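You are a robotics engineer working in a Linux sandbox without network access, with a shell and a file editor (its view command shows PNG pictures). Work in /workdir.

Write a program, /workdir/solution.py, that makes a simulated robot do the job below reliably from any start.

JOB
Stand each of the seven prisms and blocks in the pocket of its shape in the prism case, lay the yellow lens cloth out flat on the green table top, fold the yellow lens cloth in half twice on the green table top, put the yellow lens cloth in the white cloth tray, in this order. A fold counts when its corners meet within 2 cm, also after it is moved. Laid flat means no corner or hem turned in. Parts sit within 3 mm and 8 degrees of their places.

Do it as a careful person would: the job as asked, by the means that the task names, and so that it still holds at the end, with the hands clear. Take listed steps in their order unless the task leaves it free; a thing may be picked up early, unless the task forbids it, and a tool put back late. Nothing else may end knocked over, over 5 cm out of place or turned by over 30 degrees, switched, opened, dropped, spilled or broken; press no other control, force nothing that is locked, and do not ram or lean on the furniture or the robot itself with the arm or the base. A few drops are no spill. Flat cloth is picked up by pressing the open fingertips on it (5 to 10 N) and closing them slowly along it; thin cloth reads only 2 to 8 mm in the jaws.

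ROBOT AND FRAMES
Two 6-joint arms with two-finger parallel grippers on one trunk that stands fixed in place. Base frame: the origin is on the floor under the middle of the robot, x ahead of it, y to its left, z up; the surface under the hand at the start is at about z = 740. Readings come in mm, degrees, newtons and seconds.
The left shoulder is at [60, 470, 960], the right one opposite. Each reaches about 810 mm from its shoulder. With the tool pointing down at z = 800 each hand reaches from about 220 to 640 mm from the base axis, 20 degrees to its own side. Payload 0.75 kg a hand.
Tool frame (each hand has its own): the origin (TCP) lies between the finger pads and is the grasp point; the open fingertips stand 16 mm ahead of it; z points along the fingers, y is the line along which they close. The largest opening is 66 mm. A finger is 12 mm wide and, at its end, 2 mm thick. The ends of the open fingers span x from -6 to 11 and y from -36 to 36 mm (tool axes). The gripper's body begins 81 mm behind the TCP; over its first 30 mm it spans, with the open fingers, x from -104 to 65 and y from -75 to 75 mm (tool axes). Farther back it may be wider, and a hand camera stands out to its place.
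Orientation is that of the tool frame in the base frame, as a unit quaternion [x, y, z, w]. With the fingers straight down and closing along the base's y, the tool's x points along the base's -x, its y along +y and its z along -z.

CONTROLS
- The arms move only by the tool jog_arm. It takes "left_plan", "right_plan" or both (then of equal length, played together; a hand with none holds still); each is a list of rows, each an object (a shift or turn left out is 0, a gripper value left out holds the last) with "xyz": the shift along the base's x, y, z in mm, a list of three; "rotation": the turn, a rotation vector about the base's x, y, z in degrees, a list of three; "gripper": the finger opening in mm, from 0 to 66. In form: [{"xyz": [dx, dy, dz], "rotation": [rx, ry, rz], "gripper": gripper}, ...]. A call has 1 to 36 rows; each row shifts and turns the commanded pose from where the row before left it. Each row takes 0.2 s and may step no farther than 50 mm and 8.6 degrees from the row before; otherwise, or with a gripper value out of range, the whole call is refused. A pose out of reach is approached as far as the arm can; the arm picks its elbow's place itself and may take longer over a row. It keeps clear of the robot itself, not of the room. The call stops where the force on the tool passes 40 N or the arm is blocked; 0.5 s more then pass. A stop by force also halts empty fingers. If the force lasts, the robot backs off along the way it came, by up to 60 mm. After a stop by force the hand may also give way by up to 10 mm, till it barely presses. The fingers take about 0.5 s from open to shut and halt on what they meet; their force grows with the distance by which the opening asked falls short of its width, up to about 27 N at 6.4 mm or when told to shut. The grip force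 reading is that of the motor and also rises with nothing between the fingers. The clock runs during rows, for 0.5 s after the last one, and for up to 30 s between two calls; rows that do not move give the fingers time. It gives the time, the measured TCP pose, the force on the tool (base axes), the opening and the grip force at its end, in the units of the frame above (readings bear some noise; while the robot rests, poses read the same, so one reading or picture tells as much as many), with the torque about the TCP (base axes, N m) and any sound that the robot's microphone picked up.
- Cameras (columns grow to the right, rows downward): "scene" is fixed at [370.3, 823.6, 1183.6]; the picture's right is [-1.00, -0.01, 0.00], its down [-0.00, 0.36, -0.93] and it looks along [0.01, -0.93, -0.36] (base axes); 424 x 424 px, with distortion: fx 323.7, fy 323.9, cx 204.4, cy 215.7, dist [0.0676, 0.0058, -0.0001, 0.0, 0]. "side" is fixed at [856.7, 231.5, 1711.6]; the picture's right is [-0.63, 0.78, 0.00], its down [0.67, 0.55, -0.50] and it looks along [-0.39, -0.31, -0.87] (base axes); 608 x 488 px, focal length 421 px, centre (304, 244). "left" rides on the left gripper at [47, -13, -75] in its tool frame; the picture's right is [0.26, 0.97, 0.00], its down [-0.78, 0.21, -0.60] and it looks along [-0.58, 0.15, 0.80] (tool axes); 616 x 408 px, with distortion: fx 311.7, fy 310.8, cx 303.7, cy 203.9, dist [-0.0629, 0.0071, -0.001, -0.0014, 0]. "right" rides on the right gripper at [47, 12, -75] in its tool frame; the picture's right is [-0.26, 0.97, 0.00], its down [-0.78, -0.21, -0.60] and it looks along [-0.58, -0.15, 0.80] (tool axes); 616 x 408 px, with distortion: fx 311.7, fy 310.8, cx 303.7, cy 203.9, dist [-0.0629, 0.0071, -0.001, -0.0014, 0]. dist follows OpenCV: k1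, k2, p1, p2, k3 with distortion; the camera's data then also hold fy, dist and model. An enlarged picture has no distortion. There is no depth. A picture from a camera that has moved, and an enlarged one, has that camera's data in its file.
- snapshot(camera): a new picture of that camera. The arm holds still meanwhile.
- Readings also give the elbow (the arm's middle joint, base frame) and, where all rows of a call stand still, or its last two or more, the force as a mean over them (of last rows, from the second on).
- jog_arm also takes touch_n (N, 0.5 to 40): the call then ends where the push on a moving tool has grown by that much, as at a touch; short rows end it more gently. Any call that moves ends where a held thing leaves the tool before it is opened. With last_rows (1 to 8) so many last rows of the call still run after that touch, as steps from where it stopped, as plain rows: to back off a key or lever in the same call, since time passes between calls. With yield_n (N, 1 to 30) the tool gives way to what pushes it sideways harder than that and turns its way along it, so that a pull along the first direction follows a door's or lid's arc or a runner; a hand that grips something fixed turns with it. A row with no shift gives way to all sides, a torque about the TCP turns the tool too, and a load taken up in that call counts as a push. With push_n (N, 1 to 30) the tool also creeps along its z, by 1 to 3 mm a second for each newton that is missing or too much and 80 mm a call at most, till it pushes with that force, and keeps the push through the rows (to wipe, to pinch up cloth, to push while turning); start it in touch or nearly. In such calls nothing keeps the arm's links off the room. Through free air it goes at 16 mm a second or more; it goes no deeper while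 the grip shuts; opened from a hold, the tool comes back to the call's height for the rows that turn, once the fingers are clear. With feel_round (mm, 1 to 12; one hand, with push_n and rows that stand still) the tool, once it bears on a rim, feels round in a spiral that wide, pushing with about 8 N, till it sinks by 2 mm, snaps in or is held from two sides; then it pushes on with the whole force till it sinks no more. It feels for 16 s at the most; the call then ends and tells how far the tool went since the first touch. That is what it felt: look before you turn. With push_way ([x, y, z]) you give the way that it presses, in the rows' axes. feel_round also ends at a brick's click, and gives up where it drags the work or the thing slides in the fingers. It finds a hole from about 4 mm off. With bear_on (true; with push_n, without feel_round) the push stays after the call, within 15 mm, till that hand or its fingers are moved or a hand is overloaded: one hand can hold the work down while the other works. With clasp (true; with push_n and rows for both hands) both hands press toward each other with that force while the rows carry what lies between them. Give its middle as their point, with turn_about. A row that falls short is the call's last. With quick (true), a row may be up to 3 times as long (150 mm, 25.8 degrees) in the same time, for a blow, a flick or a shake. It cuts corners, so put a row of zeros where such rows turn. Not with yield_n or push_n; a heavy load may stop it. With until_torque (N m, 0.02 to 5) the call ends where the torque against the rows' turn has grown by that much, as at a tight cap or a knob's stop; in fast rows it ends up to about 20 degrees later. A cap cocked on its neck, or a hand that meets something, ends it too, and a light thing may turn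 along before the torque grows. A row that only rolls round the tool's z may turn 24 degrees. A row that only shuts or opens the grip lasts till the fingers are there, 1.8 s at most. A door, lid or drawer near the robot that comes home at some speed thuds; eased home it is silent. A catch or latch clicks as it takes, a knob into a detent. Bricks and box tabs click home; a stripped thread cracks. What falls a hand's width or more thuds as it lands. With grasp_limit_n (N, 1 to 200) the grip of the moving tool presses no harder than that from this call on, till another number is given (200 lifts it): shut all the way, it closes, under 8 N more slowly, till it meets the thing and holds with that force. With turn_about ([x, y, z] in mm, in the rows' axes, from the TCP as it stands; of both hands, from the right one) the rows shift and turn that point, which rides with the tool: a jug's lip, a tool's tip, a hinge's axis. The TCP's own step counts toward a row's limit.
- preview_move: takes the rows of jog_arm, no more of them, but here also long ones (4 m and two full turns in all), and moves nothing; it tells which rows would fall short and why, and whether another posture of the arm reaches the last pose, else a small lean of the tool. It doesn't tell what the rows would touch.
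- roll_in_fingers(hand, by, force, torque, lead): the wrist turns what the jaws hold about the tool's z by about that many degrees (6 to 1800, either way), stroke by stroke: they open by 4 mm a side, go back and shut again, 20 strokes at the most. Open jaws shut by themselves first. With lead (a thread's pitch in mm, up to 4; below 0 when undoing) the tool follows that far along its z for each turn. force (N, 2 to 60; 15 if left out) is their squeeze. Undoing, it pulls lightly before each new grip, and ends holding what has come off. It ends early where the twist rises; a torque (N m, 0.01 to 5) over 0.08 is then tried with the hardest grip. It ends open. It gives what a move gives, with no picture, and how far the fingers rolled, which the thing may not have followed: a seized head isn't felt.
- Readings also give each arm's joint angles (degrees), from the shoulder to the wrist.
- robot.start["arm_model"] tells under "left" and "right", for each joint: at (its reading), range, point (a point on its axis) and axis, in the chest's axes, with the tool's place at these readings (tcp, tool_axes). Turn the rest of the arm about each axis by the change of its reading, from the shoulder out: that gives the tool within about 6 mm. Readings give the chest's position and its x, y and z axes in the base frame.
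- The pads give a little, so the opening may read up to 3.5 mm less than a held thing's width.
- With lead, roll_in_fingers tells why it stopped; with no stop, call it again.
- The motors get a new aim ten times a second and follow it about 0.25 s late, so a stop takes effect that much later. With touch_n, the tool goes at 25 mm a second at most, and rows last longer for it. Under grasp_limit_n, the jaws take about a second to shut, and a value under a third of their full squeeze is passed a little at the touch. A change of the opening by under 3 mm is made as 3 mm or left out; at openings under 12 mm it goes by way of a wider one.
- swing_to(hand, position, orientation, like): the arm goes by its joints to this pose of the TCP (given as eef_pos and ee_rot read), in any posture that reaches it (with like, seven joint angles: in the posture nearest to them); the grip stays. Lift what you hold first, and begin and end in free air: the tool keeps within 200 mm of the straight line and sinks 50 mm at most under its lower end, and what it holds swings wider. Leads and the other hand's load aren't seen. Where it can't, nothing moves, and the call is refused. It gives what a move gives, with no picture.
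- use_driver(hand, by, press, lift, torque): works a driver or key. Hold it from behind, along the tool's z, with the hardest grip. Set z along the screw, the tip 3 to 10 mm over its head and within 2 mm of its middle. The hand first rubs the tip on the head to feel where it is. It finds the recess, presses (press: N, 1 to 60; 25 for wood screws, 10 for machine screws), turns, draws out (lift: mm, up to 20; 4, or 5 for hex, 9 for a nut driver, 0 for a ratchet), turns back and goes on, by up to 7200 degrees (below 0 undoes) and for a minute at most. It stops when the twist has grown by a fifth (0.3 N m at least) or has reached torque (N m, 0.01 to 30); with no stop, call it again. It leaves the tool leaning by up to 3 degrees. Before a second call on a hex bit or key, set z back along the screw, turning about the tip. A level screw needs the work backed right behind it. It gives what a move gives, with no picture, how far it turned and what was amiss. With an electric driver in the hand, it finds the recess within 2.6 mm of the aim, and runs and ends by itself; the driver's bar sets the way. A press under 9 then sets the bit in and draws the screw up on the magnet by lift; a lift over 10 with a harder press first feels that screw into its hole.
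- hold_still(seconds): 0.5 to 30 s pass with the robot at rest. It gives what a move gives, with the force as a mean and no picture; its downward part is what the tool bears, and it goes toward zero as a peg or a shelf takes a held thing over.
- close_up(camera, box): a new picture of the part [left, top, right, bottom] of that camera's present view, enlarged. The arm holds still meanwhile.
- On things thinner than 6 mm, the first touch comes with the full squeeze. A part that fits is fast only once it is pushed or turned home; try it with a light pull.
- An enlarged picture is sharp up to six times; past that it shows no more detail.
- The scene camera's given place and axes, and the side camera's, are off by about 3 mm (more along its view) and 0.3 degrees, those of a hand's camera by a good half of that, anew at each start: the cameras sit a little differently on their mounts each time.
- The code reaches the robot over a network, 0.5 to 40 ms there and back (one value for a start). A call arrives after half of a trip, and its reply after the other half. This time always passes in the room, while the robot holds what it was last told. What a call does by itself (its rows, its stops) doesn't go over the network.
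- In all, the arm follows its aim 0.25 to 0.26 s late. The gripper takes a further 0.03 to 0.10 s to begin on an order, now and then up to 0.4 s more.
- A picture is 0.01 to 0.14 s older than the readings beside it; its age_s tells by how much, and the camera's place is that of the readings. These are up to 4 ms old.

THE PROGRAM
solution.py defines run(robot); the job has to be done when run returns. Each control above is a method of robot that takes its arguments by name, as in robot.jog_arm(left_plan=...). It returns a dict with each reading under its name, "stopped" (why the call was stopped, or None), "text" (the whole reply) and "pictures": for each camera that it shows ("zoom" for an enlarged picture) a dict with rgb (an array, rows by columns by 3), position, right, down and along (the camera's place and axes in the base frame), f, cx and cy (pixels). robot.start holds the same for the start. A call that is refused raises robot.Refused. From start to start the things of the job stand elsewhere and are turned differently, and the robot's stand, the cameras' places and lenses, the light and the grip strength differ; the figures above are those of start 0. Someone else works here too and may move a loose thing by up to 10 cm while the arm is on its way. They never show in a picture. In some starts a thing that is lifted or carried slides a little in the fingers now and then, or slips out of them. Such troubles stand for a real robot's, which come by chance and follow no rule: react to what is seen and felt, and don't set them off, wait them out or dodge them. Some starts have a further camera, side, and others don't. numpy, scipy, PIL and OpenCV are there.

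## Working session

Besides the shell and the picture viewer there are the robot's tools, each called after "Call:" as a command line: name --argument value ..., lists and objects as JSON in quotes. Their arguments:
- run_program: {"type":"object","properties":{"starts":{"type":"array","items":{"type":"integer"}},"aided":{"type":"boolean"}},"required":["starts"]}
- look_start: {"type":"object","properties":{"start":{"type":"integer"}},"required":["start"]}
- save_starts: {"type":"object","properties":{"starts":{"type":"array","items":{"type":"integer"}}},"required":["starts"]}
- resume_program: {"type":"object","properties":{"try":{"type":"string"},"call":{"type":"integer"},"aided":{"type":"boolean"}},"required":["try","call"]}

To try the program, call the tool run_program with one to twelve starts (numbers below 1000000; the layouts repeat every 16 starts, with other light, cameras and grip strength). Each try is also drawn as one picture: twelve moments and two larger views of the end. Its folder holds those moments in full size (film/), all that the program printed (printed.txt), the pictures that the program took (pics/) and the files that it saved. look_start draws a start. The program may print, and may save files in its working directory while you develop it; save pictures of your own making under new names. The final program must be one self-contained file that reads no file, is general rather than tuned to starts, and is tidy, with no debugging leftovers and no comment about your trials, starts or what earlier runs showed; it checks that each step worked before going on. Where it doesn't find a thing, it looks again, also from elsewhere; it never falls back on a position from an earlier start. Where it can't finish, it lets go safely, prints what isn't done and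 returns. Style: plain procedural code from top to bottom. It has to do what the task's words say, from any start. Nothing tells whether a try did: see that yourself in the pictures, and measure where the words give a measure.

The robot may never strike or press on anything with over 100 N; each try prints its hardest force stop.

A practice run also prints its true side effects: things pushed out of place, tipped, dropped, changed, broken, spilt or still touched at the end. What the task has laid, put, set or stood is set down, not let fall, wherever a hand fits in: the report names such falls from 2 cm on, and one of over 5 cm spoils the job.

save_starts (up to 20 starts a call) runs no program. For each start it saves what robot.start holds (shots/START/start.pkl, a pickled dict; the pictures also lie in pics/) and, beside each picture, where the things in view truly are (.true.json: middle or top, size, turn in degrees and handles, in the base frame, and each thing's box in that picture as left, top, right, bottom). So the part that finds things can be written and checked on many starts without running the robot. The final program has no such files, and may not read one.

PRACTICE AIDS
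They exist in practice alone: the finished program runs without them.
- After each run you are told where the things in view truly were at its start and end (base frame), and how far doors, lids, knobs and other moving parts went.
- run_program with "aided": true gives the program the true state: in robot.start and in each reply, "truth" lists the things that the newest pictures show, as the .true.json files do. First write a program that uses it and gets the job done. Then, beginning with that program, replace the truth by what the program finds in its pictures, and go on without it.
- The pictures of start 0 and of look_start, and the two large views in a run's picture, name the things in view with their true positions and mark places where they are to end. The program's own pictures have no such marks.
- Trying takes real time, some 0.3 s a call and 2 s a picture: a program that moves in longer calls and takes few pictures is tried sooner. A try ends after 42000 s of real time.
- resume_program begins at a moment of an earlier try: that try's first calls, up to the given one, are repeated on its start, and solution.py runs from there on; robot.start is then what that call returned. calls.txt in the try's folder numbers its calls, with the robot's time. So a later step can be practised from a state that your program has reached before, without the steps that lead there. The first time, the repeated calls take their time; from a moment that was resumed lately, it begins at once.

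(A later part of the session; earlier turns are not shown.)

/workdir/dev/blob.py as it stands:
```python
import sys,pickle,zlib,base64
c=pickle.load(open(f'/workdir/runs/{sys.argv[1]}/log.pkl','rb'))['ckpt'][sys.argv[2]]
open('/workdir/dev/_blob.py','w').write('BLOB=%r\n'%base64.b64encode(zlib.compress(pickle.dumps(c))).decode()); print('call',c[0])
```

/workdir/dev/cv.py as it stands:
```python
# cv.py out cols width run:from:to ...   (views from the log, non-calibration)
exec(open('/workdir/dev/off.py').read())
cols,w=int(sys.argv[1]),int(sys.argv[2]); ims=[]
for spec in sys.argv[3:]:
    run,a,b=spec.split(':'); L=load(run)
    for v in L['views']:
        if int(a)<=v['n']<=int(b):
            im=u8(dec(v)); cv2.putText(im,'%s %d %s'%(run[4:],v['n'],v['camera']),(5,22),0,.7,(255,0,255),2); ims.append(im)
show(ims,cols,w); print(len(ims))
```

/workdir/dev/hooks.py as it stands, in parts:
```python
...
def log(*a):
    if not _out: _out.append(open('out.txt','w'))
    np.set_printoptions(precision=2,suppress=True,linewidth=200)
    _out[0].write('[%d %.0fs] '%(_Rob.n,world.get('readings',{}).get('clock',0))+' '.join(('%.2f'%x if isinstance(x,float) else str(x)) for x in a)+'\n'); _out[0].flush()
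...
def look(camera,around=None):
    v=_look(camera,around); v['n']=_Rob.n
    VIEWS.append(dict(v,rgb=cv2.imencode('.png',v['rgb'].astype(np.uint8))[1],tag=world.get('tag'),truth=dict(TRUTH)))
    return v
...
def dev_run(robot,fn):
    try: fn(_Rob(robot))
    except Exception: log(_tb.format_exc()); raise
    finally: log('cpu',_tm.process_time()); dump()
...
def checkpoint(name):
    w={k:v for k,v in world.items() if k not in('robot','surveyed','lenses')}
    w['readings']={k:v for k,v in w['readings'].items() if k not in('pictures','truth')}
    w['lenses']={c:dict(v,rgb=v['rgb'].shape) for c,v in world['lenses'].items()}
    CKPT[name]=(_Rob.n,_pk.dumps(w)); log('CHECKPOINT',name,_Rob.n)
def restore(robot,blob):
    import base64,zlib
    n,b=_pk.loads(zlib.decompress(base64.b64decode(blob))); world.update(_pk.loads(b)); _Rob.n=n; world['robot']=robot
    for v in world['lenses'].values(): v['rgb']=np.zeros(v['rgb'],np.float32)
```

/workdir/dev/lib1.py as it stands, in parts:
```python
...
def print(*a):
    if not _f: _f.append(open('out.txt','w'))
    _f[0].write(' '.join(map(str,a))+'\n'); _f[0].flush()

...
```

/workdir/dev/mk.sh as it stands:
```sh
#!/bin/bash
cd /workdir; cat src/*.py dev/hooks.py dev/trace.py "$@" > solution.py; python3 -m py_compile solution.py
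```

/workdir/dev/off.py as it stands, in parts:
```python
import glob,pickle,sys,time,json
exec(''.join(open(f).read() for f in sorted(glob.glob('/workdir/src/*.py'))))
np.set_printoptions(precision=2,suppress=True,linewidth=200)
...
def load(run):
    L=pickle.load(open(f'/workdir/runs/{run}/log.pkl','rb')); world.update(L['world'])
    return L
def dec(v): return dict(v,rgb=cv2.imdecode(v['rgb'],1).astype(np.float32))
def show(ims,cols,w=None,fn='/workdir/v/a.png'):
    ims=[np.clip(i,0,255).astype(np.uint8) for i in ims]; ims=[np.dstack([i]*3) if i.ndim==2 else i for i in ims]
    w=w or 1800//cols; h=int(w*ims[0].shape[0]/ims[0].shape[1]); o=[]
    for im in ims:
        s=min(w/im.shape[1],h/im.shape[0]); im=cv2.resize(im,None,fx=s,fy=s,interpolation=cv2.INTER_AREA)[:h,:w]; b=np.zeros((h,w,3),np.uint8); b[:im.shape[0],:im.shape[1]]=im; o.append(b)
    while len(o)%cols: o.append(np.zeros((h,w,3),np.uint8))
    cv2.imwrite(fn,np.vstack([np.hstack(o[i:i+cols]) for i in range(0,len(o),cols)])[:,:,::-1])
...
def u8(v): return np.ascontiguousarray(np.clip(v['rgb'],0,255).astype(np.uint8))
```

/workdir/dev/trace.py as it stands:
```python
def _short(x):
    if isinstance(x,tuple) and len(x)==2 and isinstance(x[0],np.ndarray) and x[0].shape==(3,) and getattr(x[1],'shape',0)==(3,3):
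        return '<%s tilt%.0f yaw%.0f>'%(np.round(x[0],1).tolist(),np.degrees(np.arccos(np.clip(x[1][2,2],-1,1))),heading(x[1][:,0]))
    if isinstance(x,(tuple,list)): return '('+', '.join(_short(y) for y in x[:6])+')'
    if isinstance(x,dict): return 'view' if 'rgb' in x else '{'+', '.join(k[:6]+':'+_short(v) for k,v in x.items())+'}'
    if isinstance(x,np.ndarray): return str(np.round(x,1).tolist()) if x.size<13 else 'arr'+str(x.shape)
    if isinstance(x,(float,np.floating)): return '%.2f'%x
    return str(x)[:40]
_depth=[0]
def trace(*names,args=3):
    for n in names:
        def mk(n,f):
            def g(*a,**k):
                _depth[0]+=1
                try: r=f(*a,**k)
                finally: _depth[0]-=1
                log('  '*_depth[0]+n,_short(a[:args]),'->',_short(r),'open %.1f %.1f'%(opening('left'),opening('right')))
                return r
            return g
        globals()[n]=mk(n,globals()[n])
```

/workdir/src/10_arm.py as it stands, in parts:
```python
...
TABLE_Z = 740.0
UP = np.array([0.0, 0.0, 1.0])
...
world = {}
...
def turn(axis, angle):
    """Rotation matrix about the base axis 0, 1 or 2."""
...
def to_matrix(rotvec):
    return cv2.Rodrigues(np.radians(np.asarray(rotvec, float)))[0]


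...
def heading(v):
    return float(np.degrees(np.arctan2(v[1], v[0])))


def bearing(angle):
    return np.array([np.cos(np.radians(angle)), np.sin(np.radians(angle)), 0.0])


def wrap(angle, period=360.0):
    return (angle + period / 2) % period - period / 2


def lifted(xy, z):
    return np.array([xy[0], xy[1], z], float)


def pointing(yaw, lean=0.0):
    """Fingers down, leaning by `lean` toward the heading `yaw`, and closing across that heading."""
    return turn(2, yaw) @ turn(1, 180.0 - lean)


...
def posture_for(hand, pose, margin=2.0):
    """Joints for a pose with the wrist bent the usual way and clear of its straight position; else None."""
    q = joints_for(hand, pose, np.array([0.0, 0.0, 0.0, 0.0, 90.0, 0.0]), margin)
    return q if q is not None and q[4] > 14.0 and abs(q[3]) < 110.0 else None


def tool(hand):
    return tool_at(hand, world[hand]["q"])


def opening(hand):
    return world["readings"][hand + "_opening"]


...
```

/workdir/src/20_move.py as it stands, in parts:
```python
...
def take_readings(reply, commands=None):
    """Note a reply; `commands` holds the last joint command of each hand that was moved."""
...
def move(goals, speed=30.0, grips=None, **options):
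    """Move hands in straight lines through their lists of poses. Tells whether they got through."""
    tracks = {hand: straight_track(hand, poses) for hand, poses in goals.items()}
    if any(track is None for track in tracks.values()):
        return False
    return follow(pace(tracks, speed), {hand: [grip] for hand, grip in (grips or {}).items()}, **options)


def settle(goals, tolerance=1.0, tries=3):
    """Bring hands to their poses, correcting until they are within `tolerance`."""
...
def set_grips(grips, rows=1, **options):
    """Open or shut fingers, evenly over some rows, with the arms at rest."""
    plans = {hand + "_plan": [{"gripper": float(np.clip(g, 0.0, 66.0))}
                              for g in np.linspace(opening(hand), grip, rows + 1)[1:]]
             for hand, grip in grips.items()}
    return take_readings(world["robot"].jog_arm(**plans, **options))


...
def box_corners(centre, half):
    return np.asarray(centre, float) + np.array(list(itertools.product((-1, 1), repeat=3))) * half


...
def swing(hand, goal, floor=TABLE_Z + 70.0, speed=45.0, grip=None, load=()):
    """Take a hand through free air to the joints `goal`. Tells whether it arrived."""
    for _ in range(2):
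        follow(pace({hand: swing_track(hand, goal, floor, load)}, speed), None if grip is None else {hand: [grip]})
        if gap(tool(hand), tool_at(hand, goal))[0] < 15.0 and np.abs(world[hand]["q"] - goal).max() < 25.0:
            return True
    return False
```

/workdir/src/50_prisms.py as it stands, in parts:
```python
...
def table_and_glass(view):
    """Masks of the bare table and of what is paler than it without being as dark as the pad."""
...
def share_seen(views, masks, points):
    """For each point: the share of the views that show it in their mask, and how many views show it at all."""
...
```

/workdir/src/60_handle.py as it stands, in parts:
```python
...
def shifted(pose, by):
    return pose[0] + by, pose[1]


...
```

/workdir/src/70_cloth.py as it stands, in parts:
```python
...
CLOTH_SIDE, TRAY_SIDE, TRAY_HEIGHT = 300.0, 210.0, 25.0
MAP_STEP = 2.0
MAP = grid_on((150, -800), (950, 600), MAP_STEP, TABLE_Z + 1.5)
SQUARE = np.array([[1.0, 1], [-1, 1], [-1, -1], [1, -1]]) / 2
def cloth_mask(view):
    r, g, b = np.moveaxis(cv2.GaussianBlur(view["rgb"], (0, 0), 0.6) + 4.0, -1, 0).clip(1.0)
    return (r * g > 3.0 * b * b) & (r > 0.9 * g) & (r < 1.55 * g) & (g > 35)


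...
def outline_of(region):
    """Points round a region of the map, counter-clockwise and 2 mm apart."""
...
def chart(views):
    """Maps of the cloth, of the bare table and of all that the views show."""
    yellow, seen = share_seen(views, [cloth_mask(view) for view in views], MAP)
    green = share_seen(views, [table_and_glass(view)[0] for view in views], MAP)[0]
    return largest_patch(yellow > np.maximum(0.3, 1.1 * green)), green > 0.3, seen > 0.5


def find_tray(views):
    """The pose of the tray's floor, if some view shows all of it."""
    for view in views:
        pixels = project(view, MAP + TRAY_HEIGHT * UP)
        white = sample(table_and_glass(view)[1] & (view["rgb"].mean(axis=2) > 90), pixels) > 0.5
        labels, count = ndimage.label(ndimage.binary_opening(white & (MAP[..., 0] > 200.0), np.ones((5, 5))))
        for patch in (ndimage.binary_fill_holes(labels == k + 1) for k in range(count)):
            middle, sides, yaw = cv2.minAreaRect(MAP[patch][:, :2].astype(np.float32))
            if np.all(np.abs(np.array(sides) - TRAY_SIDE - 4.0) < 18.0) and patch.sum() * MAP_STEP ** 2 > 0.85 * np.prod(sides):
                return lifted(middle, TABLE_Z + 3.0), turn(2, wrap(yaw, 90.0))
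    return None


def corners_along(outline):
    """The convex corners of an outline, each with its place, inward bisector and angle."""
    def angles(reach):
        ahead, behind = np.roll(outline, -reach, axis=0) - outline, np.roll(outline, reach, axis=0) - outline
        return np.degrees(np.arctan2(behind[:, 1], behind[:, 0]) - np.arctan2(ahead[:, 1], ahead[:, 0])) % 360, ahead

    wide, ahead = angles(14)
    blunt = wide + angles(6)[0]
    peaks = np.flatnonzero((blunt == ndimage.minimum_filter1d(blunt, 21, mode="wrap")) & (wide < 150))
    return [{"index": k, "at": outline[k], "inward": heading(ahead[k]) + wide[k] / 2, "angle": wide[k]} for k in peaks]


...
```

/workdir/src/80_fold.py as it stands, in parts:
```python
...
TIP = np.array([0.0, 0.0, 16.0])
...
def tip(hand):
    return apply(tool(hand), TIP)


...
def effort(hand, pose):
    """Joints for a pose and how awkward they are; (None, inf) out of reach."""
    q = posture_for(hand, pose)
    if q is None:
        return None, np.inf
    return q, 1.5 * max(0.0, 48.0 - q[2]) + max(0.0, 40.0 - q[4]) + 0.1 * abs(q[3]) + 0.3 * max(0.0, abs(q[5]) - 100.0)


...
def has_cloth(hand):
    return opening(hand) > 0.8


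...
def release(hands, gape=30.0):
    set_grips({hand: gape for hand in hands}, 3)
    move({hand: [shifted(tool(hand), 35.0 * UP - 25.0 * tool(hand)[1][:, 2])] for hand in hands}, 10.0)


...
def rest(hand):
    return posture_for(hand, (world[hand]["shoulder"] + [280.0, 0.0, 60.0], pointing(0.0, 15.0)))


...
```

Call:
run_program --starts '[1,7,12]' --aided true

```text
start 1: the program crashed; ended at 64 s after 41 calls; force stops 0; side effects: none; picture: runs/021_start1/film.png
truly, at the start (base frame, mm): prism case middle [589.0, 359.0, 749.0], turned -54.0 degrees; triangular prism middle [312.0, 317.0, 761.0], turned -65.0 degrees; half round block middle [307.0, 475.0, 761.0], turned -98.0 degrees; right angle prism middle [387.0, 527.0, 761.0], turned 12.0 degrees; oblong block middle [303.0, 395.0, 761.0], turned -10.0 degrees; round rod lens middle [398.0, 250.0, 755.0], turned 97.0 degrees; splitter cube middle [365.0, 428.0, 761.0], turned -70.0 degrees; trapezoid prism middle [383.0, 337.0, 761.0], turned 130.0 degrees; yellow lens cloth middle [562.0, -253.0, 755.0], its own corners [[566.0, -176.0, 741.0], [595.0, -231.0, 742.0], [619.0, -382.0, 741.0], [512.0, -257.0, 745.0]], 23% lying open; green table top top [635.0, 350.0, 740.0], turned -90.0 degrees; white cloth tray inside top [383.0, -244.0, 743.0], turned -106.0 degrees; white cloth tray middle [383.0, -244.0, 752.0], turned -106.0 degrees; black pad middle [335.0, 400.0, 743.0], turned -90.0 degrees
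truly, at the end (base frame, mm): prism case middle [589.0, 359.0, 749.0], turned -54.0 degrees; triangular prism middle [312.0, 317.0, 761.0], turned -65.0 degrees; half round block middle [307.0, 475.0, 761.0], turned -98.0 degrees; right angle prism middle [387.0, 527.0, 761.0], turned 12.0 degrees; oblong block middle [303.0, 395.0, 761.0], turned -10.0 degrees; round rod lens middle [398.0, 250.0, 755.0], turned 97.0 degrees; splitter cube middle [365.0, 428.0, 761.0], turned -70.0 degrees; trapezoid prism middle [383.0, 337.0, 761.0], turned 130.0 degrees; yellow lens cloth middle [562.0, -253.0, 755.0], its own corners [[566.0, -176.0, 741.0], [595.0, -231.0, 742.0], [619.0, -382.0, 741.0], [512.0, -257.0, 745.0]], 23% lying open; green table top top [635.0, 350.0, 740.0], turned -90.0 degrees; white cloth tray inside top [383.0, -244.0, 743.0], turned -106.0 degrees; white cloth tray middle [383.0, -244.0, 752.0], turned -106.0 degrees
Traceback (most recent call last):
  File "solution.py", line 1897, in run
    def run(robot): dev_run(robot,main)
                    ~~~~~~~^^^^^^^^^^^^
  File "solution.py", line 1805, in dev_run
    try: fn(_Rob(robot))
         ~~^^^^^^^^^^^^^
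  File "solution.py", line 1867, in main
    prepare(robot); place=world['place']
    ~~~~~~~^^^^^^^
  File "solution.py", line 1861, in prepare
    world['place']=choose_place(300,300); need=in_the_way(rectangle(world['place'],300,300)); log('place',_short(world['place']),need)
                   ~~~~~~~~~~~~^^^^^^^^^
  File "solution.py", line 1543, in choose_place
    room = depth_in(world["free"] | (MAP[..., 1] < world["tray"][0][1] + 160.0) & (MAP[..., 0] > 235.0))
                                                   ~~~~~~~~~~~~~^^^
TypeError: 'NoneType' object is not subscriptable

start 7: the program crashed; ended at 82 s after 46 calls; force stops 0; side effects: none; picture: runs/021_start7/film.png
truly, at the start (base frame, mm): prism case middle [563.0, 272.0, 749.0], turned 98.0 degrees; triangular prism middle [318.0, 314.0, 761.0], turned -59.0 degrees; half round block middle [296.0, 469.0, 761.0], turned -92.0 degrees; right angle prism middle [358.0, 486.0, 761.0], turned -74.0 degrees; oblong block middle [300.0, 374.0, 761.0], turned -44.0 degrees; round rod lens middle [384.0, 281.0, 761.0], turned 101.0 degrees; splitter cube middle [359.0, 429.0, 761.0], turned -64.0 degrees; trapezoid prism middle [365.0, 367.0, 761.0], turned -96.0 degrees; yellow lens cloth middle [584.0, -218.0, 763.0], its own corners [[542.0, -127.0, 741.0], [592.0, -215.0, 740.0], [653.0, -335.0, 741.0], [535.0, -246.0, 741.0]], 20% lying open; green table top top [635.0, 350.0, 740.0], turned -90.0 degrees; white cloth tray inside top [376.0, -202.0, 743.0], turned -100.0 degrees; black pad middle [332.0, 398.0, 743.0], turned -84.0 degrees; white cloth tray middle [376.0, -202.0, 752.0], turned -100.0 degrees
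truly, at the end (base frame, mm): prism case middle [563.0, 272.0, 749.0], turned 98.0 degrees; triangular prism middle [318.0, 314.0, 761.0], turned -59.0 degrees; half round block middle [296.0, 469.0, 761.0], turned -92.0 degrees; right angle prism middle [358.0, 486.0, 761.0], turned -74.0 degrees; oblong block middle [300.0, 374.0, 761.0], turned -44.0 degrees; round rod lens middle [384.0, 281.0, 761.0], turned 101.0 degrees; splitter cube middle [359.0, 429.0, 761.0], turned -64.0 degrees; trapezoid prism middle [365.0, 367.0, 761.0], turned -96.0 degrees; yellow lens cloth middle [584.0, -218.0, 763.0], its own corners [[542.0, -127.0, 741.0], [592.0, -215.0, 740.0], [653.0, -335.0, 741.0], [535.0, -246.0, 741.0]], 20% lying open; green table top top [635.0, 350.0, 740.0], turned -90.0 degrees; white cloth tray inside top [376.0, -202.0, 743.0], turned -100.0 degrees; white cloth tray middle [376.0, -202.0, 752.0], turned -100.0 degrees
Traceback (most recent call last):
  File "solution.py", line 1897, in run
    def run(robot): dev_run(robot,main)
                    ~~~~~~~^^^^^^^^^^^^
  File "solution.py", line 1805, in dev_run
    try: fn(_Rob(robot))
         ~~^^^^^^^^^^^^^
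  File "solution.py", line 1867, in main
    prepare(robot); place=world['place']
    ~~~~~~~^^^^^^^
  File "solution.py", line 1861, in prepare
    world['place']=choose_place(300,300); need=in_the_way(rectangle(world['place'],300,300)); log('place',_short(world['place']),need)
                   ~~~~~~~~~~~~^^^^^^^^^
  File "solution.py", line 1543, in choose_place
    room = depth_in(world["free"] | (MAP[..., 1] < world["tray"][0][1] + 160.0) & (MAP[..., 0] > 235.0))
                                                   ~~~~~~~~~~~~~^^^
TypeError: 'NoneType' object is not subscriptable

start 12: the program crashed; ended at 64 s after 41 calls; force stops 0; side effects: none; picture: runs/021_start12/film.png
truly, at the start (base frame, mm): prism case middle [587.0, 369.0, 749.0], turned -179.0 degrees; triangular prism middle [310.0, 313.0, 761.0], turned -63.0 degrees; half round block middle [300.0, 470.0, 761.0], turned -96.0 degrees; right angle prism middle [359.0, 538.0, 758.0], turned 113.0 degrees; oblong block middle [295.0, 407.0, 761.0], turned -81.0 degrees; round rod lens middle [365.0, 305.0, 761.0], turned -88.0 degrees; splitter cube middle [360.0, 425.0, 761.0], turned -68.0 degrees; trapezoid prism middle [361.0, 363.0, 761.0], turned -100.0 degrees; yellow lens cloth middle [609.0, -305.0, 758.0], its own corners [[552.0, -225.0, 741.0], [629.0, -269.0, 741.0], [699.0, -425.0, 741.0], [553.0, -307.0, 763.0]], 22% lying open; green table top top [635.0, 350.0, 740.0], turned -90.0 degrees; white cloth tray inside top [359.0, -247.0, 743.0], turned -84.0 degrees; white cloth tray middle [359.0, -247.0, 752.0], turned -84.0 degrees; black pad middle [331.0, 396.0, 743.0], turned -88.0 degrees
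truly, at the end (base frame, mm): prism case middle [587.0, 369.0, 749.0], turned -179.0 degrees; triangular prism middle [310.0, 313.0, 761.0], turned -63.0 degrees; half round block middle [300.0, 470.0, 761.0], turned -96.0 degrees; right angle prism middle [359.0, 538.0, 758.0], turned 113.0 degrees; oblong block middle [295.0, 407.0, 761.0], turned -81.0 degrees; round rod lens middle [365.0, 305.0, 761.0], turned -88.0 degrees; splitter cube middle [360.0, 425.0, 761.0], turned -68.0 degrees; trapezoid prism middle [361.0, 363.0, 761.0], turned -100.0 degrees; yellow lens cloth middle [609.0, -305.0, 758.0], its own corners [[552.0, -225.0, 741.0], [629.0, -269.0, 741.0], [699.0, -425.0, 741.0], [553.0, -307.0, 763.0]], 22% lying open; green table top top [635.0, 350.0, 740.0], turned -90.0 degrees; white cloth tray inside top [359.0, -247.0, 743.0], turned -84.0 degrees; white cloth tray middle [359.0, -247.0, 752.0], turned -84.0 degrees; black pad middle [331.0, 396.0, 743.0], turned -88.0 degrees
Traceback (most recent call last):
  File "solution.py", line 1897, in run
    def run(robot): dev_run(robot,main)
                    ~~~~~~~^^^^^^^^^^^^
  File "solution.py", line 1805, in dev_run
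    try: fn(_Rob(robot))
         ~~^^^^^^^^^^^^^
  File "solution.py", line 1867, in main
    prepare(robot); place=world['place']
    ~~~~~~~^^^^^^^
  File "solution.py", line 1861, in prepare
    world['place']=choose_place(300,300); need=in_the_way(rectangle(world['place'],300,300)); log('place',_short(world['place']),need)
                   ~~~~~~~~~~~~^^^^^^^^^
  File "solution.py", line 1543, in choose_place
    room = depth_in(world["free"] | (MAP[..., 1] < world["tray"][0][1] + 160.0) & (MAP[..., 0] > 235.0))
                                                   ~~~~~~~~~~~~~^^^
TypeError: 'NoneType' object is not subscriptable
```

```bash
cd /workdir; sed -i 's/    except Exception: log(_tb.format_exc()); raise/    except Exception: log(_tb.format_exc()); print("EXC",_tb.format_exc()[-200:])/' dev/hooks.py
cat > dev/t13.py <<'E'
exec(open('/workdir/dev/off.py').read())
ims=[]
for r in ('021_start1','021_start7','021_start12'):
    L=load(r); vs=[dec(v) for v in L['views'] if v['tag']=='survey']
    for v in vs: ims.append(u8(v))
    ims.append((table_and_glass(vs[0])[1])*255.)
    print(find_tray(vs))
show(ims,4,440)
E
python3 dev/t13.py
```

```text
None
None
None
```

View /workdir/v/a.png

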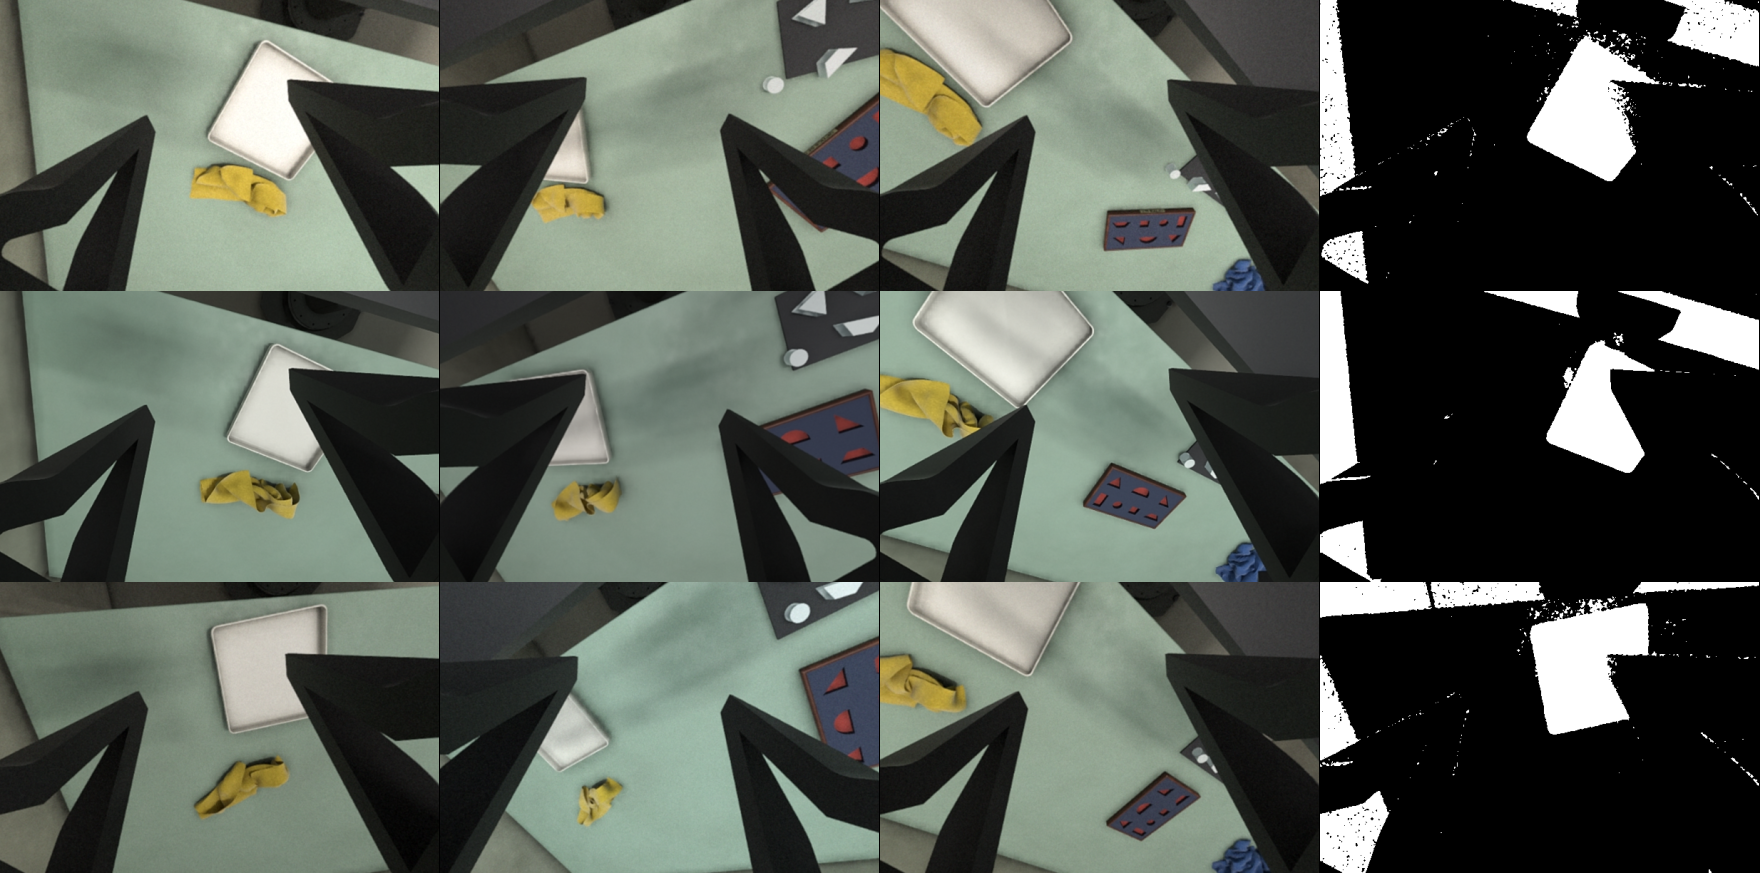

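```bash
cd /workdir; python3 - <<'E'
s=open('src/70_cloth.py').read()
a=s.index('def find_tray'); b=s.index('def corners_along')
s=s[:a]+'''def find_tray(views):
    """The pose of the tray's floor, by matching a white square on the green; None if the views do not show it."""
    greens = [table_and_glass(view)[0] for view in views]
    whites = [(view["rgb"].min(axis=2) > 85) & ~green & ~cloth_mask(view) for view, green in zip(views, greens)]
    white, green = (share_seen(views, masks, MAP + (TRAY_HEIGHT - 4.0) * UP)[0] for masks in (whites, greens))
    evidence, half, best = np.float32(white * (MAP[..., 0] > 200.0) - green), 90, (0.0, None)
    for yaw in np.arange(-45.0, 45.0, 1.5):
        pattern = np.zeros((2 * half + 1, 2 * half + 1), np.float32)
        for side, value in ((TRAY_SIDE + 40.0, -1.0), (TRAY_SIDE, 1.0), (TRAY_SIDE - 70.0, 0.3)):
            corners = (SQUARE @ turn(2, yaw)[:2, :2].T * side / MAP_STEP + half) * 16
            cv2.fillPoly(pattern, [corners.round().astype(np.int32)], value, shift=4)
        _, score, _, (x, y) = cv2.minMaxLoc(cv2.filter2D(evidence, -1, pattern / np.abs(pattern).sum()))
        if score > best[0]:
            best = (score, (lifted(MAP[y, x], TABLE_Z + 3.0), turn(2, yaw)))
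    return best[1] if best[0] > 0.4 else None


'''+s[b:]
open('src/70_cloth.py','w').write(s)
E
cat > dev/t13.py <<'E'
exec(open('/workdir/dev/off.py').read().replace("exec(''.join(","exec((lambda s:s.replace('    return best[1] if best[0] > 0.4','    print(best[0])\\n    return best[1] if best[0] > 0.4'))(''.join(").replace("*.py'))))","*.py')))))"))
for r in ('021_start1','021_start7','021_start12'):
    L=load(r); vs=[dec(v) for v in L['views'] if v['tag']=='survey']; t=time.time()
    for w in (vs,vs[:1]): p=find_tray(w); print(p[0],heading(p[1][:,0]),L['truth']['white cloth tray']['centre'],L['truth']['white cloth tray']['yaw'],time.time()-t)
E
python3 dev/t13.py; dev/mk.sh dev/cl.py dev/e21.py
```

```text
0.8421486020088196
[ 382. -248.  743.] -18.0 [383.0, -244.0, 752.0] -106.0 0.6186048984527588
0.6609480977058411
[ 380. -248.  743.] -18.0 [383.0, -244.0, 752.0] -106.0 1.1470930576324463
0.8344441652297974
[ 382. -204.  743.] -9.0 [376.0, -202.0, 752.0] -100.0 0.6008214950561523
0.6001090407371521
[ 380. -208.  743.] -9.0 [376.0, -202.0, 752.0] -100.0 1.1297309398651123
0.872420608997345
[ 364. -244.  743.] 6.000000000000001 [359.0, -247.0, 752.0] -84.0 0.5987300872802734
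0.6907164454460144
[ 364. -246.  743.] 6.000000000000001 [359.0, -247.0, 752.0] -84.0 1.1233978271484375
```

Call:
run_program --starts '[12]' --aided true

```text
start 12: the program ran to its end; ended at 205 s after 101 calls; force stops 0; side effects: none; picture: runs/022_start12/film.png
truly, at the start (base frame, mm): prism case middle [587.0, 369.0, 749.0], turned -179.0 degrees; triangular prism middle [310.0, 313.0, 761.0], turned -63.0 degrees; half round block middle [300.0, 470.0, 761.0], turned -96.0 degrees; right angle prism middle [359.0, 538.0, 758.0], turned 113.0 degrees; oblong block middle [295.0, 407.0, 761.0], turned -81.0 degrees; round rod lens middle [365.0, 305.0, 761.0], turned -88.0 degrees; splitter cube middle [360.0, 425.0, 761.0], turned -68.0 degrees; trapezoid prism middle [361.0, 363.0, 761.0], turned -100.0 degrees; yellow lens cloth middle [609.0, -305.0, 758.0], its own corners [[552.0, -225.0, 741.0], [629.0, -269.0, 741.0], [699.0, -425.0, 741.0], [553.0, -307.0, 763.0]], 22% lying open; green table top top [635.0, 350.0, 740.0], turned -90.0 degrees; white cloth tray inside top [359.0, -247.0, 743.0], turned -84.0 degrees; white cloth tray middle [359.0, -247.0, 752.0], turned -84.0 degrees; black pad middle [331.0, 396.0, 743.0], turned -88.0 degrees
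truly, at the end (base frame, mm): prism case middle [587.0, 369.0, 749.0], turned -179.0 degrees; triangular prism middle [310.0, 313.0, 761.0], turned -63.0 degrees; half round block middle [300.0, 470.0, 761.0], turned -96.0 degrees; right angle prism middle [359.0, 538.0, 758.0], turned 113.0 degrees; oblong block middle [295.0, 407.0, 761.0], turned -81.0 degrees; round rod lens middle [365.0, 305.0, 761.0], turned -88.0 degrees; splitter cube middle [360.0, 425.0, 761.0], turned -68.0 degrees; trapezoid prism middle [361.0, 363.0, 761.0], turned -100.0 degrees; yellow lens cloth middle [264.0, 125.0, 752.0], its own corners [[310.0, 179.0, 752.0], [304.0, 139.0, 741.0], [328.0, 82.0, 755.0], [354.0, 97.0, 746.0]], 22% lying open; green table top top [635.0, 350.0, 740.0], turned -90.0 degrees; white cloth tray inside top [359.0, -247.0, 743.0], turned -84.0 degrees; white cloth tray middle [359.0, -247.0, 752.0], turned -84.0 degrees; black pad middle [331.0, 396.0, 743.0], turned -88.0 degrees
```

```bash
cd /workdir; cut -c1-250 runs/022_start12/out.txt
```

```text
[21 32s] calibrate_arm () -> True open 65.9 65.9
[36 59s] calibrate_arm () -> True open 65.9 65.9
[36 59s] [2.3 2.4 1.4 1.4 2.  1.8 2.2 1.3 1.4 4.  4.1 1.7 0.8 2.4 2.2 2.4]
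[41 64s] tray <[364.0, -244.0, 743.0] tilt0 yaw6> [359.0, -247.0, 752.0] -84.00
[41 64s] place <[400.0, 60.0, 740.0] tilt0 yaw0> -0.71
[41 64s] CHECKPOINT cal 41
[43 69s] watch area 0.19 ([[552, -225, 741], [629, -269, 741], [699, -425, 741], [553, -307, 763]], 0.22, 807.0)
[43 69s]   corners [([672, -432], 120), ([711, -420], 90), ([658, -282], 136), ([621, -224], 129), ([600, -207], 127), ([561, -218], 105), ([560, -310], 109)]
[44 72s] {'right': ([687.0, -398.0], 0, 15, 33)}
[50 84s] pinch () -> True open 65.9 1.8
[53 97s] lay_down () -> True open 65.9 1.8
[58 104s] watch area 0.28 ([[485, 135, 742], [512, 61, 741], [349, 5, 754], [349, 72, 741]], 0.3, 773.0)
[58 104s]   corners [([324, -32], 108), ([502, 44], 113), ([515, 132], 88), ([238, 61], 83)]
[58 104s] CHECKPOINT w0 58
[58 104s] pair [515.49 131.81] [238.05  61.05] {'left': ([493.0, 106.0], 15, 0, 38), 'right': ([268.0, 47.0], 30, 0, 42)}
[64 121s] pinch () -> True open 8.3 6.8
[64 121s] [496.4  104.57 743.45] [268.33  51.36 738.98]
[69 131s]   stretch () -> 216.18 open 3.6 2.9
[70 139s] lay_down () -> True open 4.0 2.5
[75 148s] watch area 0.20 ([[297, 170, 765], [291, 147, 757], [331, 80, 747], [350, 77, 743]], 0.23, 785.0)
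[75 148s]   corners [([345, 59], 137), ([351, 82], 130), ([290, 199], 135), ([224, 200], 128), ([244, 22], 109)]
[75 148s] CHECKPOINT w1 75
[75 148s] pair [290.17 199.07] [244.2   21.93] {'left': ([272.0, 187.0], 225, 15, 43), 'right': ([268.0, 40.0], 120, 30, 51)}
[81 166s] pinch () -> True open 4.3 5.0
[81 166s] [273.29 185.47 743.94] [272.09  46.99 744.77]
[83 166s] NO PLAN ([273.3, 181.5, 790.0], [292.9, 175.8, 870.0], [322.4, 167.4, 960.0], [371.6, 153.4, 1040.0], [420.8, 139.3, 1090.0], [470.0, 125.2, 1100.0])
[83 166s] lay_down () -> False open 4.3 5.0
[88 180s] watch area 0.21 ([[294, 187, 752], [301, 152, 741], [331, 79, 755], [352, 87, 747]], 0.23, 788.0)
[88 180s]   corners [([345, 58], 128), ([354, 92], 123), ([320, 221], 44), ([222, 192], 122), ([252, 29], 114)]
[88 180s] CHECKPOINT w2 88
[88 180s] pair [319.61 221.34] [251.74  28.74] {'left': ([298.0, 201.0], -45, 0, 64), 'right': ([274.0, 47.0], 120, 30, 52)}
[94 193s] pinch () -> True open 1.8 2.2
[94 193s] [300.24 195.08 744.17] [278.2   53.93 743.34]
[96 193s] NO PLAN ([299.6, 191.1, 790.0], [316.7, 184.8, 870.0], [342.2, 175.4, 960.0], [384.8, 159.5, 1040.0], [427.4, 143.5, 1090.0], [470.0, 127.4, 1100.0])
[96 193s] lay_down () -> False open 1.8 2.2
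[101 205s] watch area 0.19 ([[310, 179, 752], [304, 139, 741], [328, 82, 755], [354, 97, 746]], 0.22, 789.0)
[101 205s]   corners [([347, 66], 144), ([356, 102], 118), ([314, 191], 135), ([315, 219], 61), ([271, 211], 148), ([229, 182], 144), ([229, 65], 150), ([256, 35], 124)]
[101 205s] CHECKPOINT w3 101
[101 205s] no pair
[101 205s] cpu 10.36
```

```bash
cd /workdir; python3 dev/cv.py 4 440 022_start12:43:88
```

```text
12
```

View /workdir/v/a.png

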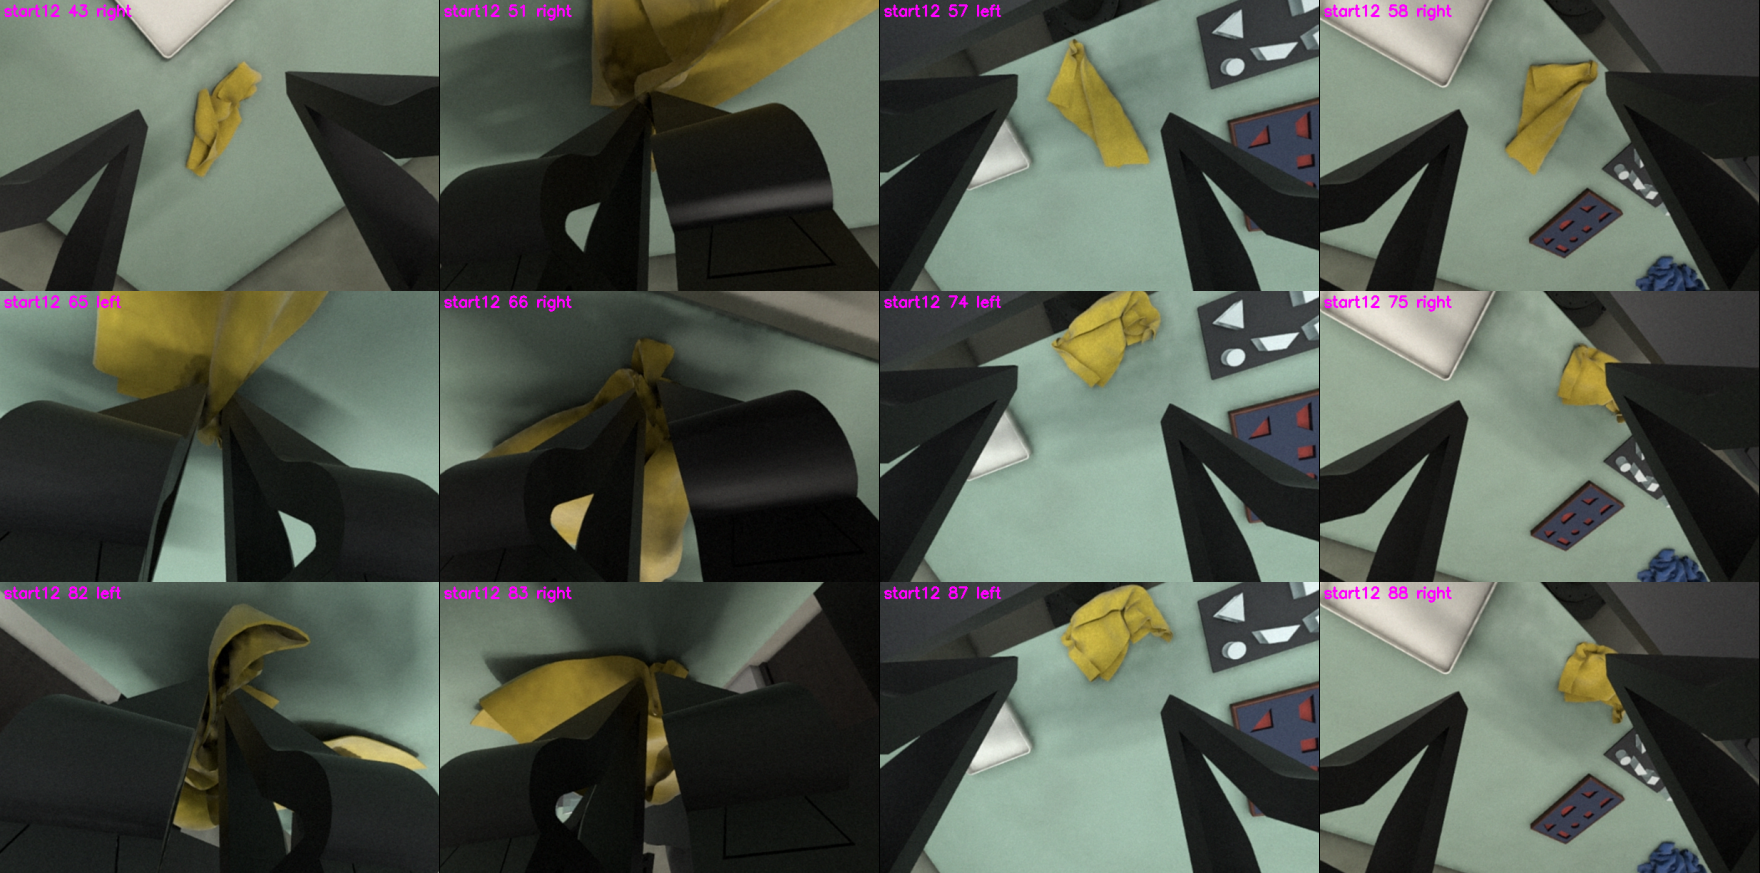

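```bash
cd /workdir; python3 dev/blob.py 022_start12 w0
cat > dev/pin.py <<'E'
def rolled(point,yaw,lean,outward,roll,gape):
    R=to_matrix(roll*np.cross(UP,bearing(outward)))@pointing(yaw,lean)
    return point+UP*(6.0*abs(R[2,0])+0.5*gape*abs(R[2,1]))-R@TIP,R
def local_corner(hand,at):
    v=look(hand); cloth=chart([v])[0]; cs=corners_along(outline_of(cloth))
    return min(cs,key=lambda c:np.linalg.norm(c['at']-at[:2])+0.3*abs(c['angle']-90))
def trial(hand,c,gape,inner,roll,force=7.,stay=0.,off=0.,lean=15,rowsn=8,pull=15.):
    """inner: depth of the inner fingertip from the corner along the closing line"""
    def geo(c):
        closing=c['inward']+off; base=lifted(c['at'],TABLE_Z)+(9.0*bearing(c['inward']-np.sign(off)*45) if off else 0)
        rad=heading(base-world[hand]['shoulder']); yaw=min((closing+90,closing-90),key=lambda y:abs(wrap(y-rad)))
        return closing,yaw,base+(inner-gape/2)*bearing(closing)
    closing,yaw,p=geo(c)
    P=lambda z:rolled(p+z*UP,yaw,lean,closing+180,roll,gape)
    swing(hand,posture_for(hand,shifted(P(40),-40*P(0)[1][:,2])),TABLE_Z+50,grip=66.)
    c=local_corner(hand,c['at']); closing,yaw,p=geo(c)
    move({hand:[P(10)]},15.,{hand:gape}); settle({hand:P(6)},1.2,2); move({hand:[P(-3)]},4.)
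    t0=tip(hand); world['tag']='t'; look(hand,box_corners(tip(hand),[35,35,10]))
    gs=np.r_[[gape]*2,np.linspace(gape,0,rowsn+1)[1:],0.]; d=-np.diff(np.r_[gape,gs])
    rows=[{'gripper':float(g),'xyz':(bearing(closing)*stay*k/2).tolist()} for g,k in zip(gs,d)]
    c0=world['readings']['clock']
    opts=dict(push_n=force,push_way=[0,0,-1]) if force else {}
    take_readings(world['robot'].jog_arm(**opts,**{hand+'_plan':rows})); o1=opening(hand); t1=tip(hand); c1=world['readings']['clock']
    if world['readings']['stopped']: set_grips({hand:0.})
    look(hand,box_corners(tip(hand),[35,35,10]))
    move({hand:[shifted(tool(hand),45*UP)]},10.); look(hand,box_corners(tip(hand),[35,35,10])); world['tag']=None
    T=np.array(TRUTH['yellow lens cloth']['own_corners']); k=np.linalg.norm(T-tip(hand),axis=1).argmin()
    log('TRIAL',(gape,inner,roll,force,stay,off),'open',o1,opening(hand),'time',c1-c0,'start err',t0-p,'drift',t1-t0,'corner-tip',T[k]-tip(hand))
    ok=has_cloth(hand)
    if ok:
        goal=lifted(c['at'],TABLE_Z+5)-pull*bearing(c['inward'])
        move({hand:[shifted(tool(hand),goal-tip(hand)+15*UP)]},10.); move({hand:[shifted(tool(hand),goal-tip(hand))]},10.); rel=tip(hand)
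        release([hand]); set_grips({hand:66.}); c=local_corner(hand,goal); log('    released: corner-tip',c['at']-rel[:2],'along inward',(c['at']-rel[:2])@bearing(c['inward'])[:2],'angle',c['angle'])
    else:
        set_grips({hand:66.}); move({hand:[shifted(tool(hand),25*UP)]},10.); c=local_corner(hand,c['at'])
    return ok,c
E
cat > dev/e22.py <<'E'
def main(robot):
    restore(robot,BLOB); swing('left',rest('left'))
    c={'at':np.array([510.,55]),'inward':150.,'angle':90}
    c=local_corner('right',c['at']); log(c); c['inward']=140
    for k in range(3):
        ok,c=trial('right',c,36,20,6,pull=130.)
        if ok: break
    checkpoint('open')
    for v in [(36,20,6),(36,20,6,7.,1.),(36,20,12),(36,28,6),(22,30,0),(30,38,0),(36,20,25),(36,20,6,0.),(50,25,6),(26,14,8)]:
        ok,c=trial('right',c,*v,pull=5.)
def run(robot): dev_run(robot,main)
E
dev/mk.sh dev/cl.py dev/pin.py dev/_blob.py dev/e22.py
```

```text
call 58
```

Call:
resume_program --try "022_start12" --call 58 --aided true

```text
start 12: the program ran to its end; ended at 107 s after 2 calls; force stops 0; side effects: none; picture: runs/023_start12/film.png
truly, at the start (base frame, mm): prism case middle [587.0, 369.0, 749.0], turned -179.0 degrees; triangular prism middle [310.0, 313.0, 761.0], turned -63.0 degrees; half round block middle [300.0, 470.0, 761.0], turned -96.0 degrees; right angle prism middle [359.0, 538.0, 758.0], turned 113.0 degrees; oblong block middle [295.0, 407.0, 761.0], turned -81.0 degrees; round rod lens middle [365.0, 305.0, 761.0], turned -88.0 degrees; splitter cube middle [360.0, 425.0, 761.0], turned -68.0 degrees; trapezoid prism middle [361.0, 363.0, 761.0], turned -100.0 degrees; yellow lens cloth middle [609.0, -305.0, 758.0], its own corners [[552.0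, -225.0, 741.0], [629.0, -269.0, 741.0], [699.0, -425.0, 741.0], [553.0, -307.0, 763.0]], 22% lying open; green table top top [635.0, 350.0, 740.0], turned -90.0 degrees; white cloth tray inside top [359.0, -247.0, 743.0], turned -84.0 degrees; white cloth tray middle [359.0, -247.0, 752.0], turned -84.0 degrees; black pad middle [331.0, 396.0, 743.0], turned -88.0 degrees
truly, at the end (base frame, mm): prism case middle [587.0, 369.0, 749.0], turned -179.0 degrees; triangular prism middle [310.0, 313.0, 761.0], turned -63.0 degrees; half round block middle [300.0, 470.0, 761.0], turned -96.0 degrees; right angle prism middle [359.0, 538.0, 758.0], turned 113.0 degrees; oblong block middle [295.0, 407.0, 761.0], turned -81.0 degrees; round rod lens middle [365.0, 305.0, 761.0], turned -88.0 degrees; splitter cube middle [360.0, 425.0, 761.0], turned -68.0 degrees; trapezoid prism middle [361.0, 363.0, 761.0], turned -100.0 degrees; yellow lens cloth middle [375.0, 59.0, 749.0], its own corners [[485.0, 135.0, 742.0], [512.0, 61.0, 741.0], [349.0, 5.0, 754.0], [349.0, 72.0, 741.0]], 30% lying open; green table top top [635.0, 350.0, 740.0], turned -90.0 degrees; white cloth tray inside top [359.0, -247.0, 743.0], turned -84.0 degrees; black pad middle [331.0, 396.0, 743.0], turned -88.0 degrees; white cloth tray middle [359.0, -247.0, 752.0], turned -84.0 degrees
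    delta = np.subtract(stop, start, dtype=type(dt))
TypeError: unsupported operand type(s) for -: 'NoneType' and 'float'
```

```bash
cd /workdir; ls runs | tail -2; cut -c1-250 runs/023*/out.txt
```

```text
022_start12
023_start12
[60 107s] {'index': np.int64(100), 'at': array([502.88,  47.43]), 'inward': np.float64(130.90071261169356), 'angle': np.float64(112.91020162661121)}
[60 107s] Traceback (most recent call last):
  File "solution.py", line 1809, in dev_run
    try: fn(_Rob(robot))
         ~~^^^^^^^^^^^^^
  File "solution.py", line 1912, in main
    ok,c=trial('right',c,36,20,6,pull=130.)
         ~~~~~^^^^^^^^^^^^^^^^^^^^^^^^^^^^^
  File "solution.py", line 1884, in trial
    swing(hand,posture_for(hand,shifted(P(40),-40*P(0)[1][:,2])),TABLE_Z+50,grip=66.)
    ~~~~~^^^^^^^^^^^^^^^^^^^^^^^^^^^^^^^^^^^^^^^^^^^^^^^^^^^^^^^^^^^^^^^^^^^^^^^^^^^^
  File "solution.py", line 393, in swing
    follow(pace({hand: swing_track(hand, goal, floor, load)}, speed), None if grip is None else {hand: [grip]})
                       ~~~~~~~~~~~^^^^^^^^^^^^^^^^^^^^^^^^^
  File "solution.py", line 375, in swing_track
    track = np.linspace(world[hand]["q"], goal, 25)
    delta = np.subtract(stop, start, dtype=type(dt))
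TypeError: unsupported operand type(s) for -: 'NoneType' and 'float'

[60 107s] cpu 0.62
```

```bash
cd /workdir; python3 - <<'E'
s=open('dev/pin.py').read()
s=s.replace("    swing(hand,posture_for(hand,shifted(P(40)","    for lean in (15,25,35,45):\n        if effort(hand,shifted(P(40),-40*P(0)[1][:,2]))[1]<25: break\n    swing(hand,posture_for(hand,shifted(P(40)")
s=s.replace("goal=lifted(c['at'],TABLE_Z+5)-pull*bearing(c['inward'])","goal=lifted(c['at'],TABLE_Z+5)-pull*bearing(c['inward'] if pull<50 else 105)")
s=s.replace("'open',o1","'lean',lean,'open',o1")
open('dev/pin.py','w').write(s)
E
dev/mk.sh dev/cl.py dev/pin.py dev/_blob.py dev/e22.py
```

```text
(no output)
```

Call:
resume_program --try "022_start12" --call 58 --aided true

```text
start 12: the program ran to its end; ended at 354 s after 175 calls; force stops 1, the hardest at 44 N; side effects: none; picture: runs/024_start12/film.png
truly, at the start (base frame, mm): prism case middle [587.0, 369.0, 749.0], turned -179.0 degrees; triangular prism middle [310.0, 313.0, 761.0], turned -63.0 degrees; half round block middle [300.0, 470.0, 761.0], turned -96.0 degrees; right angle prism middle [359.0, 538.0, 758.0], turned 113.0 degrees; oblong block middle [295.0, 407.0, 761.0], turned -81.0 degrees; round rod lens middle [365.0, 305.0, 761.0], turned -88.0 degrees; splitter cube middle [360.0, 425.0, 761.0], turned -68.0 degrees; trapezoid prism middle [361.0, 363.0, 761.0], turned -100.0 degrees; yellow lens cloth middle [609.0, -305.0, 758.0], its own corners [[552.0, -225.0, 741.0], [629.0, -269.0, 741.0], [699.0, -425.0, 741.0], [553.0, -307.0, 763.0]], 22% lying open; green table top top [635.0, 350.0, 740.0], turned -90.0 degrees; white cloth tray inside top [359.0, -247.0, 743.0], turned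 -84.0 degrees; white cloth tray middle [359.0, -247.0, 752.0], turned -84.0 degrees; black pad middle [331.0, 396.0, 743.0], turned -88.0 degrees
truly, at the end (base frame, mm): prism case middle [587.0, 369.0, 749.0], turned -179.0 degrees; triangular prism middle [310.0, 313.0, 761.0], turned -63.0 degrees; half round block middle [300.0, 470.0, 761.0], turned -96.0 degrees; right angle prism middle [359.0, 538.0, 758.0], turned 113.0 degrees; oblong block middle [295.0, 407.0, 761.0], turned -81.0 degrees; round rod lens middle [365.0, 305.0, 761.0], turned -88.0 degrees; splitter cube middle [360.0, 425.0, 761.0], turned -68.0 degrees; trapezoid prism middle [361.0, 363.0, 761.0], turned -100.0 degrees; yellow lens cloth middle [474.0, -114.0, 750.0], its own corners [[596.0, -170.0, 762.0], [526.0, -238.0, 741.0], [374.0, -98.0, 754.0], [486.0, -67.0, 741.0]], 30% lying open; green table top top [635.0, 350.0, 740.0], turned -90.0 degrees; white cloth tray inside top [378.0, -238.0, 744.0], turned -83.0 degrees; white cloth tray middle [378.0, -238.0, 753.0], turned -83.0 degrees; black pad middle [331.0, 396.0, 743.0], turned -88.0 degrees
```

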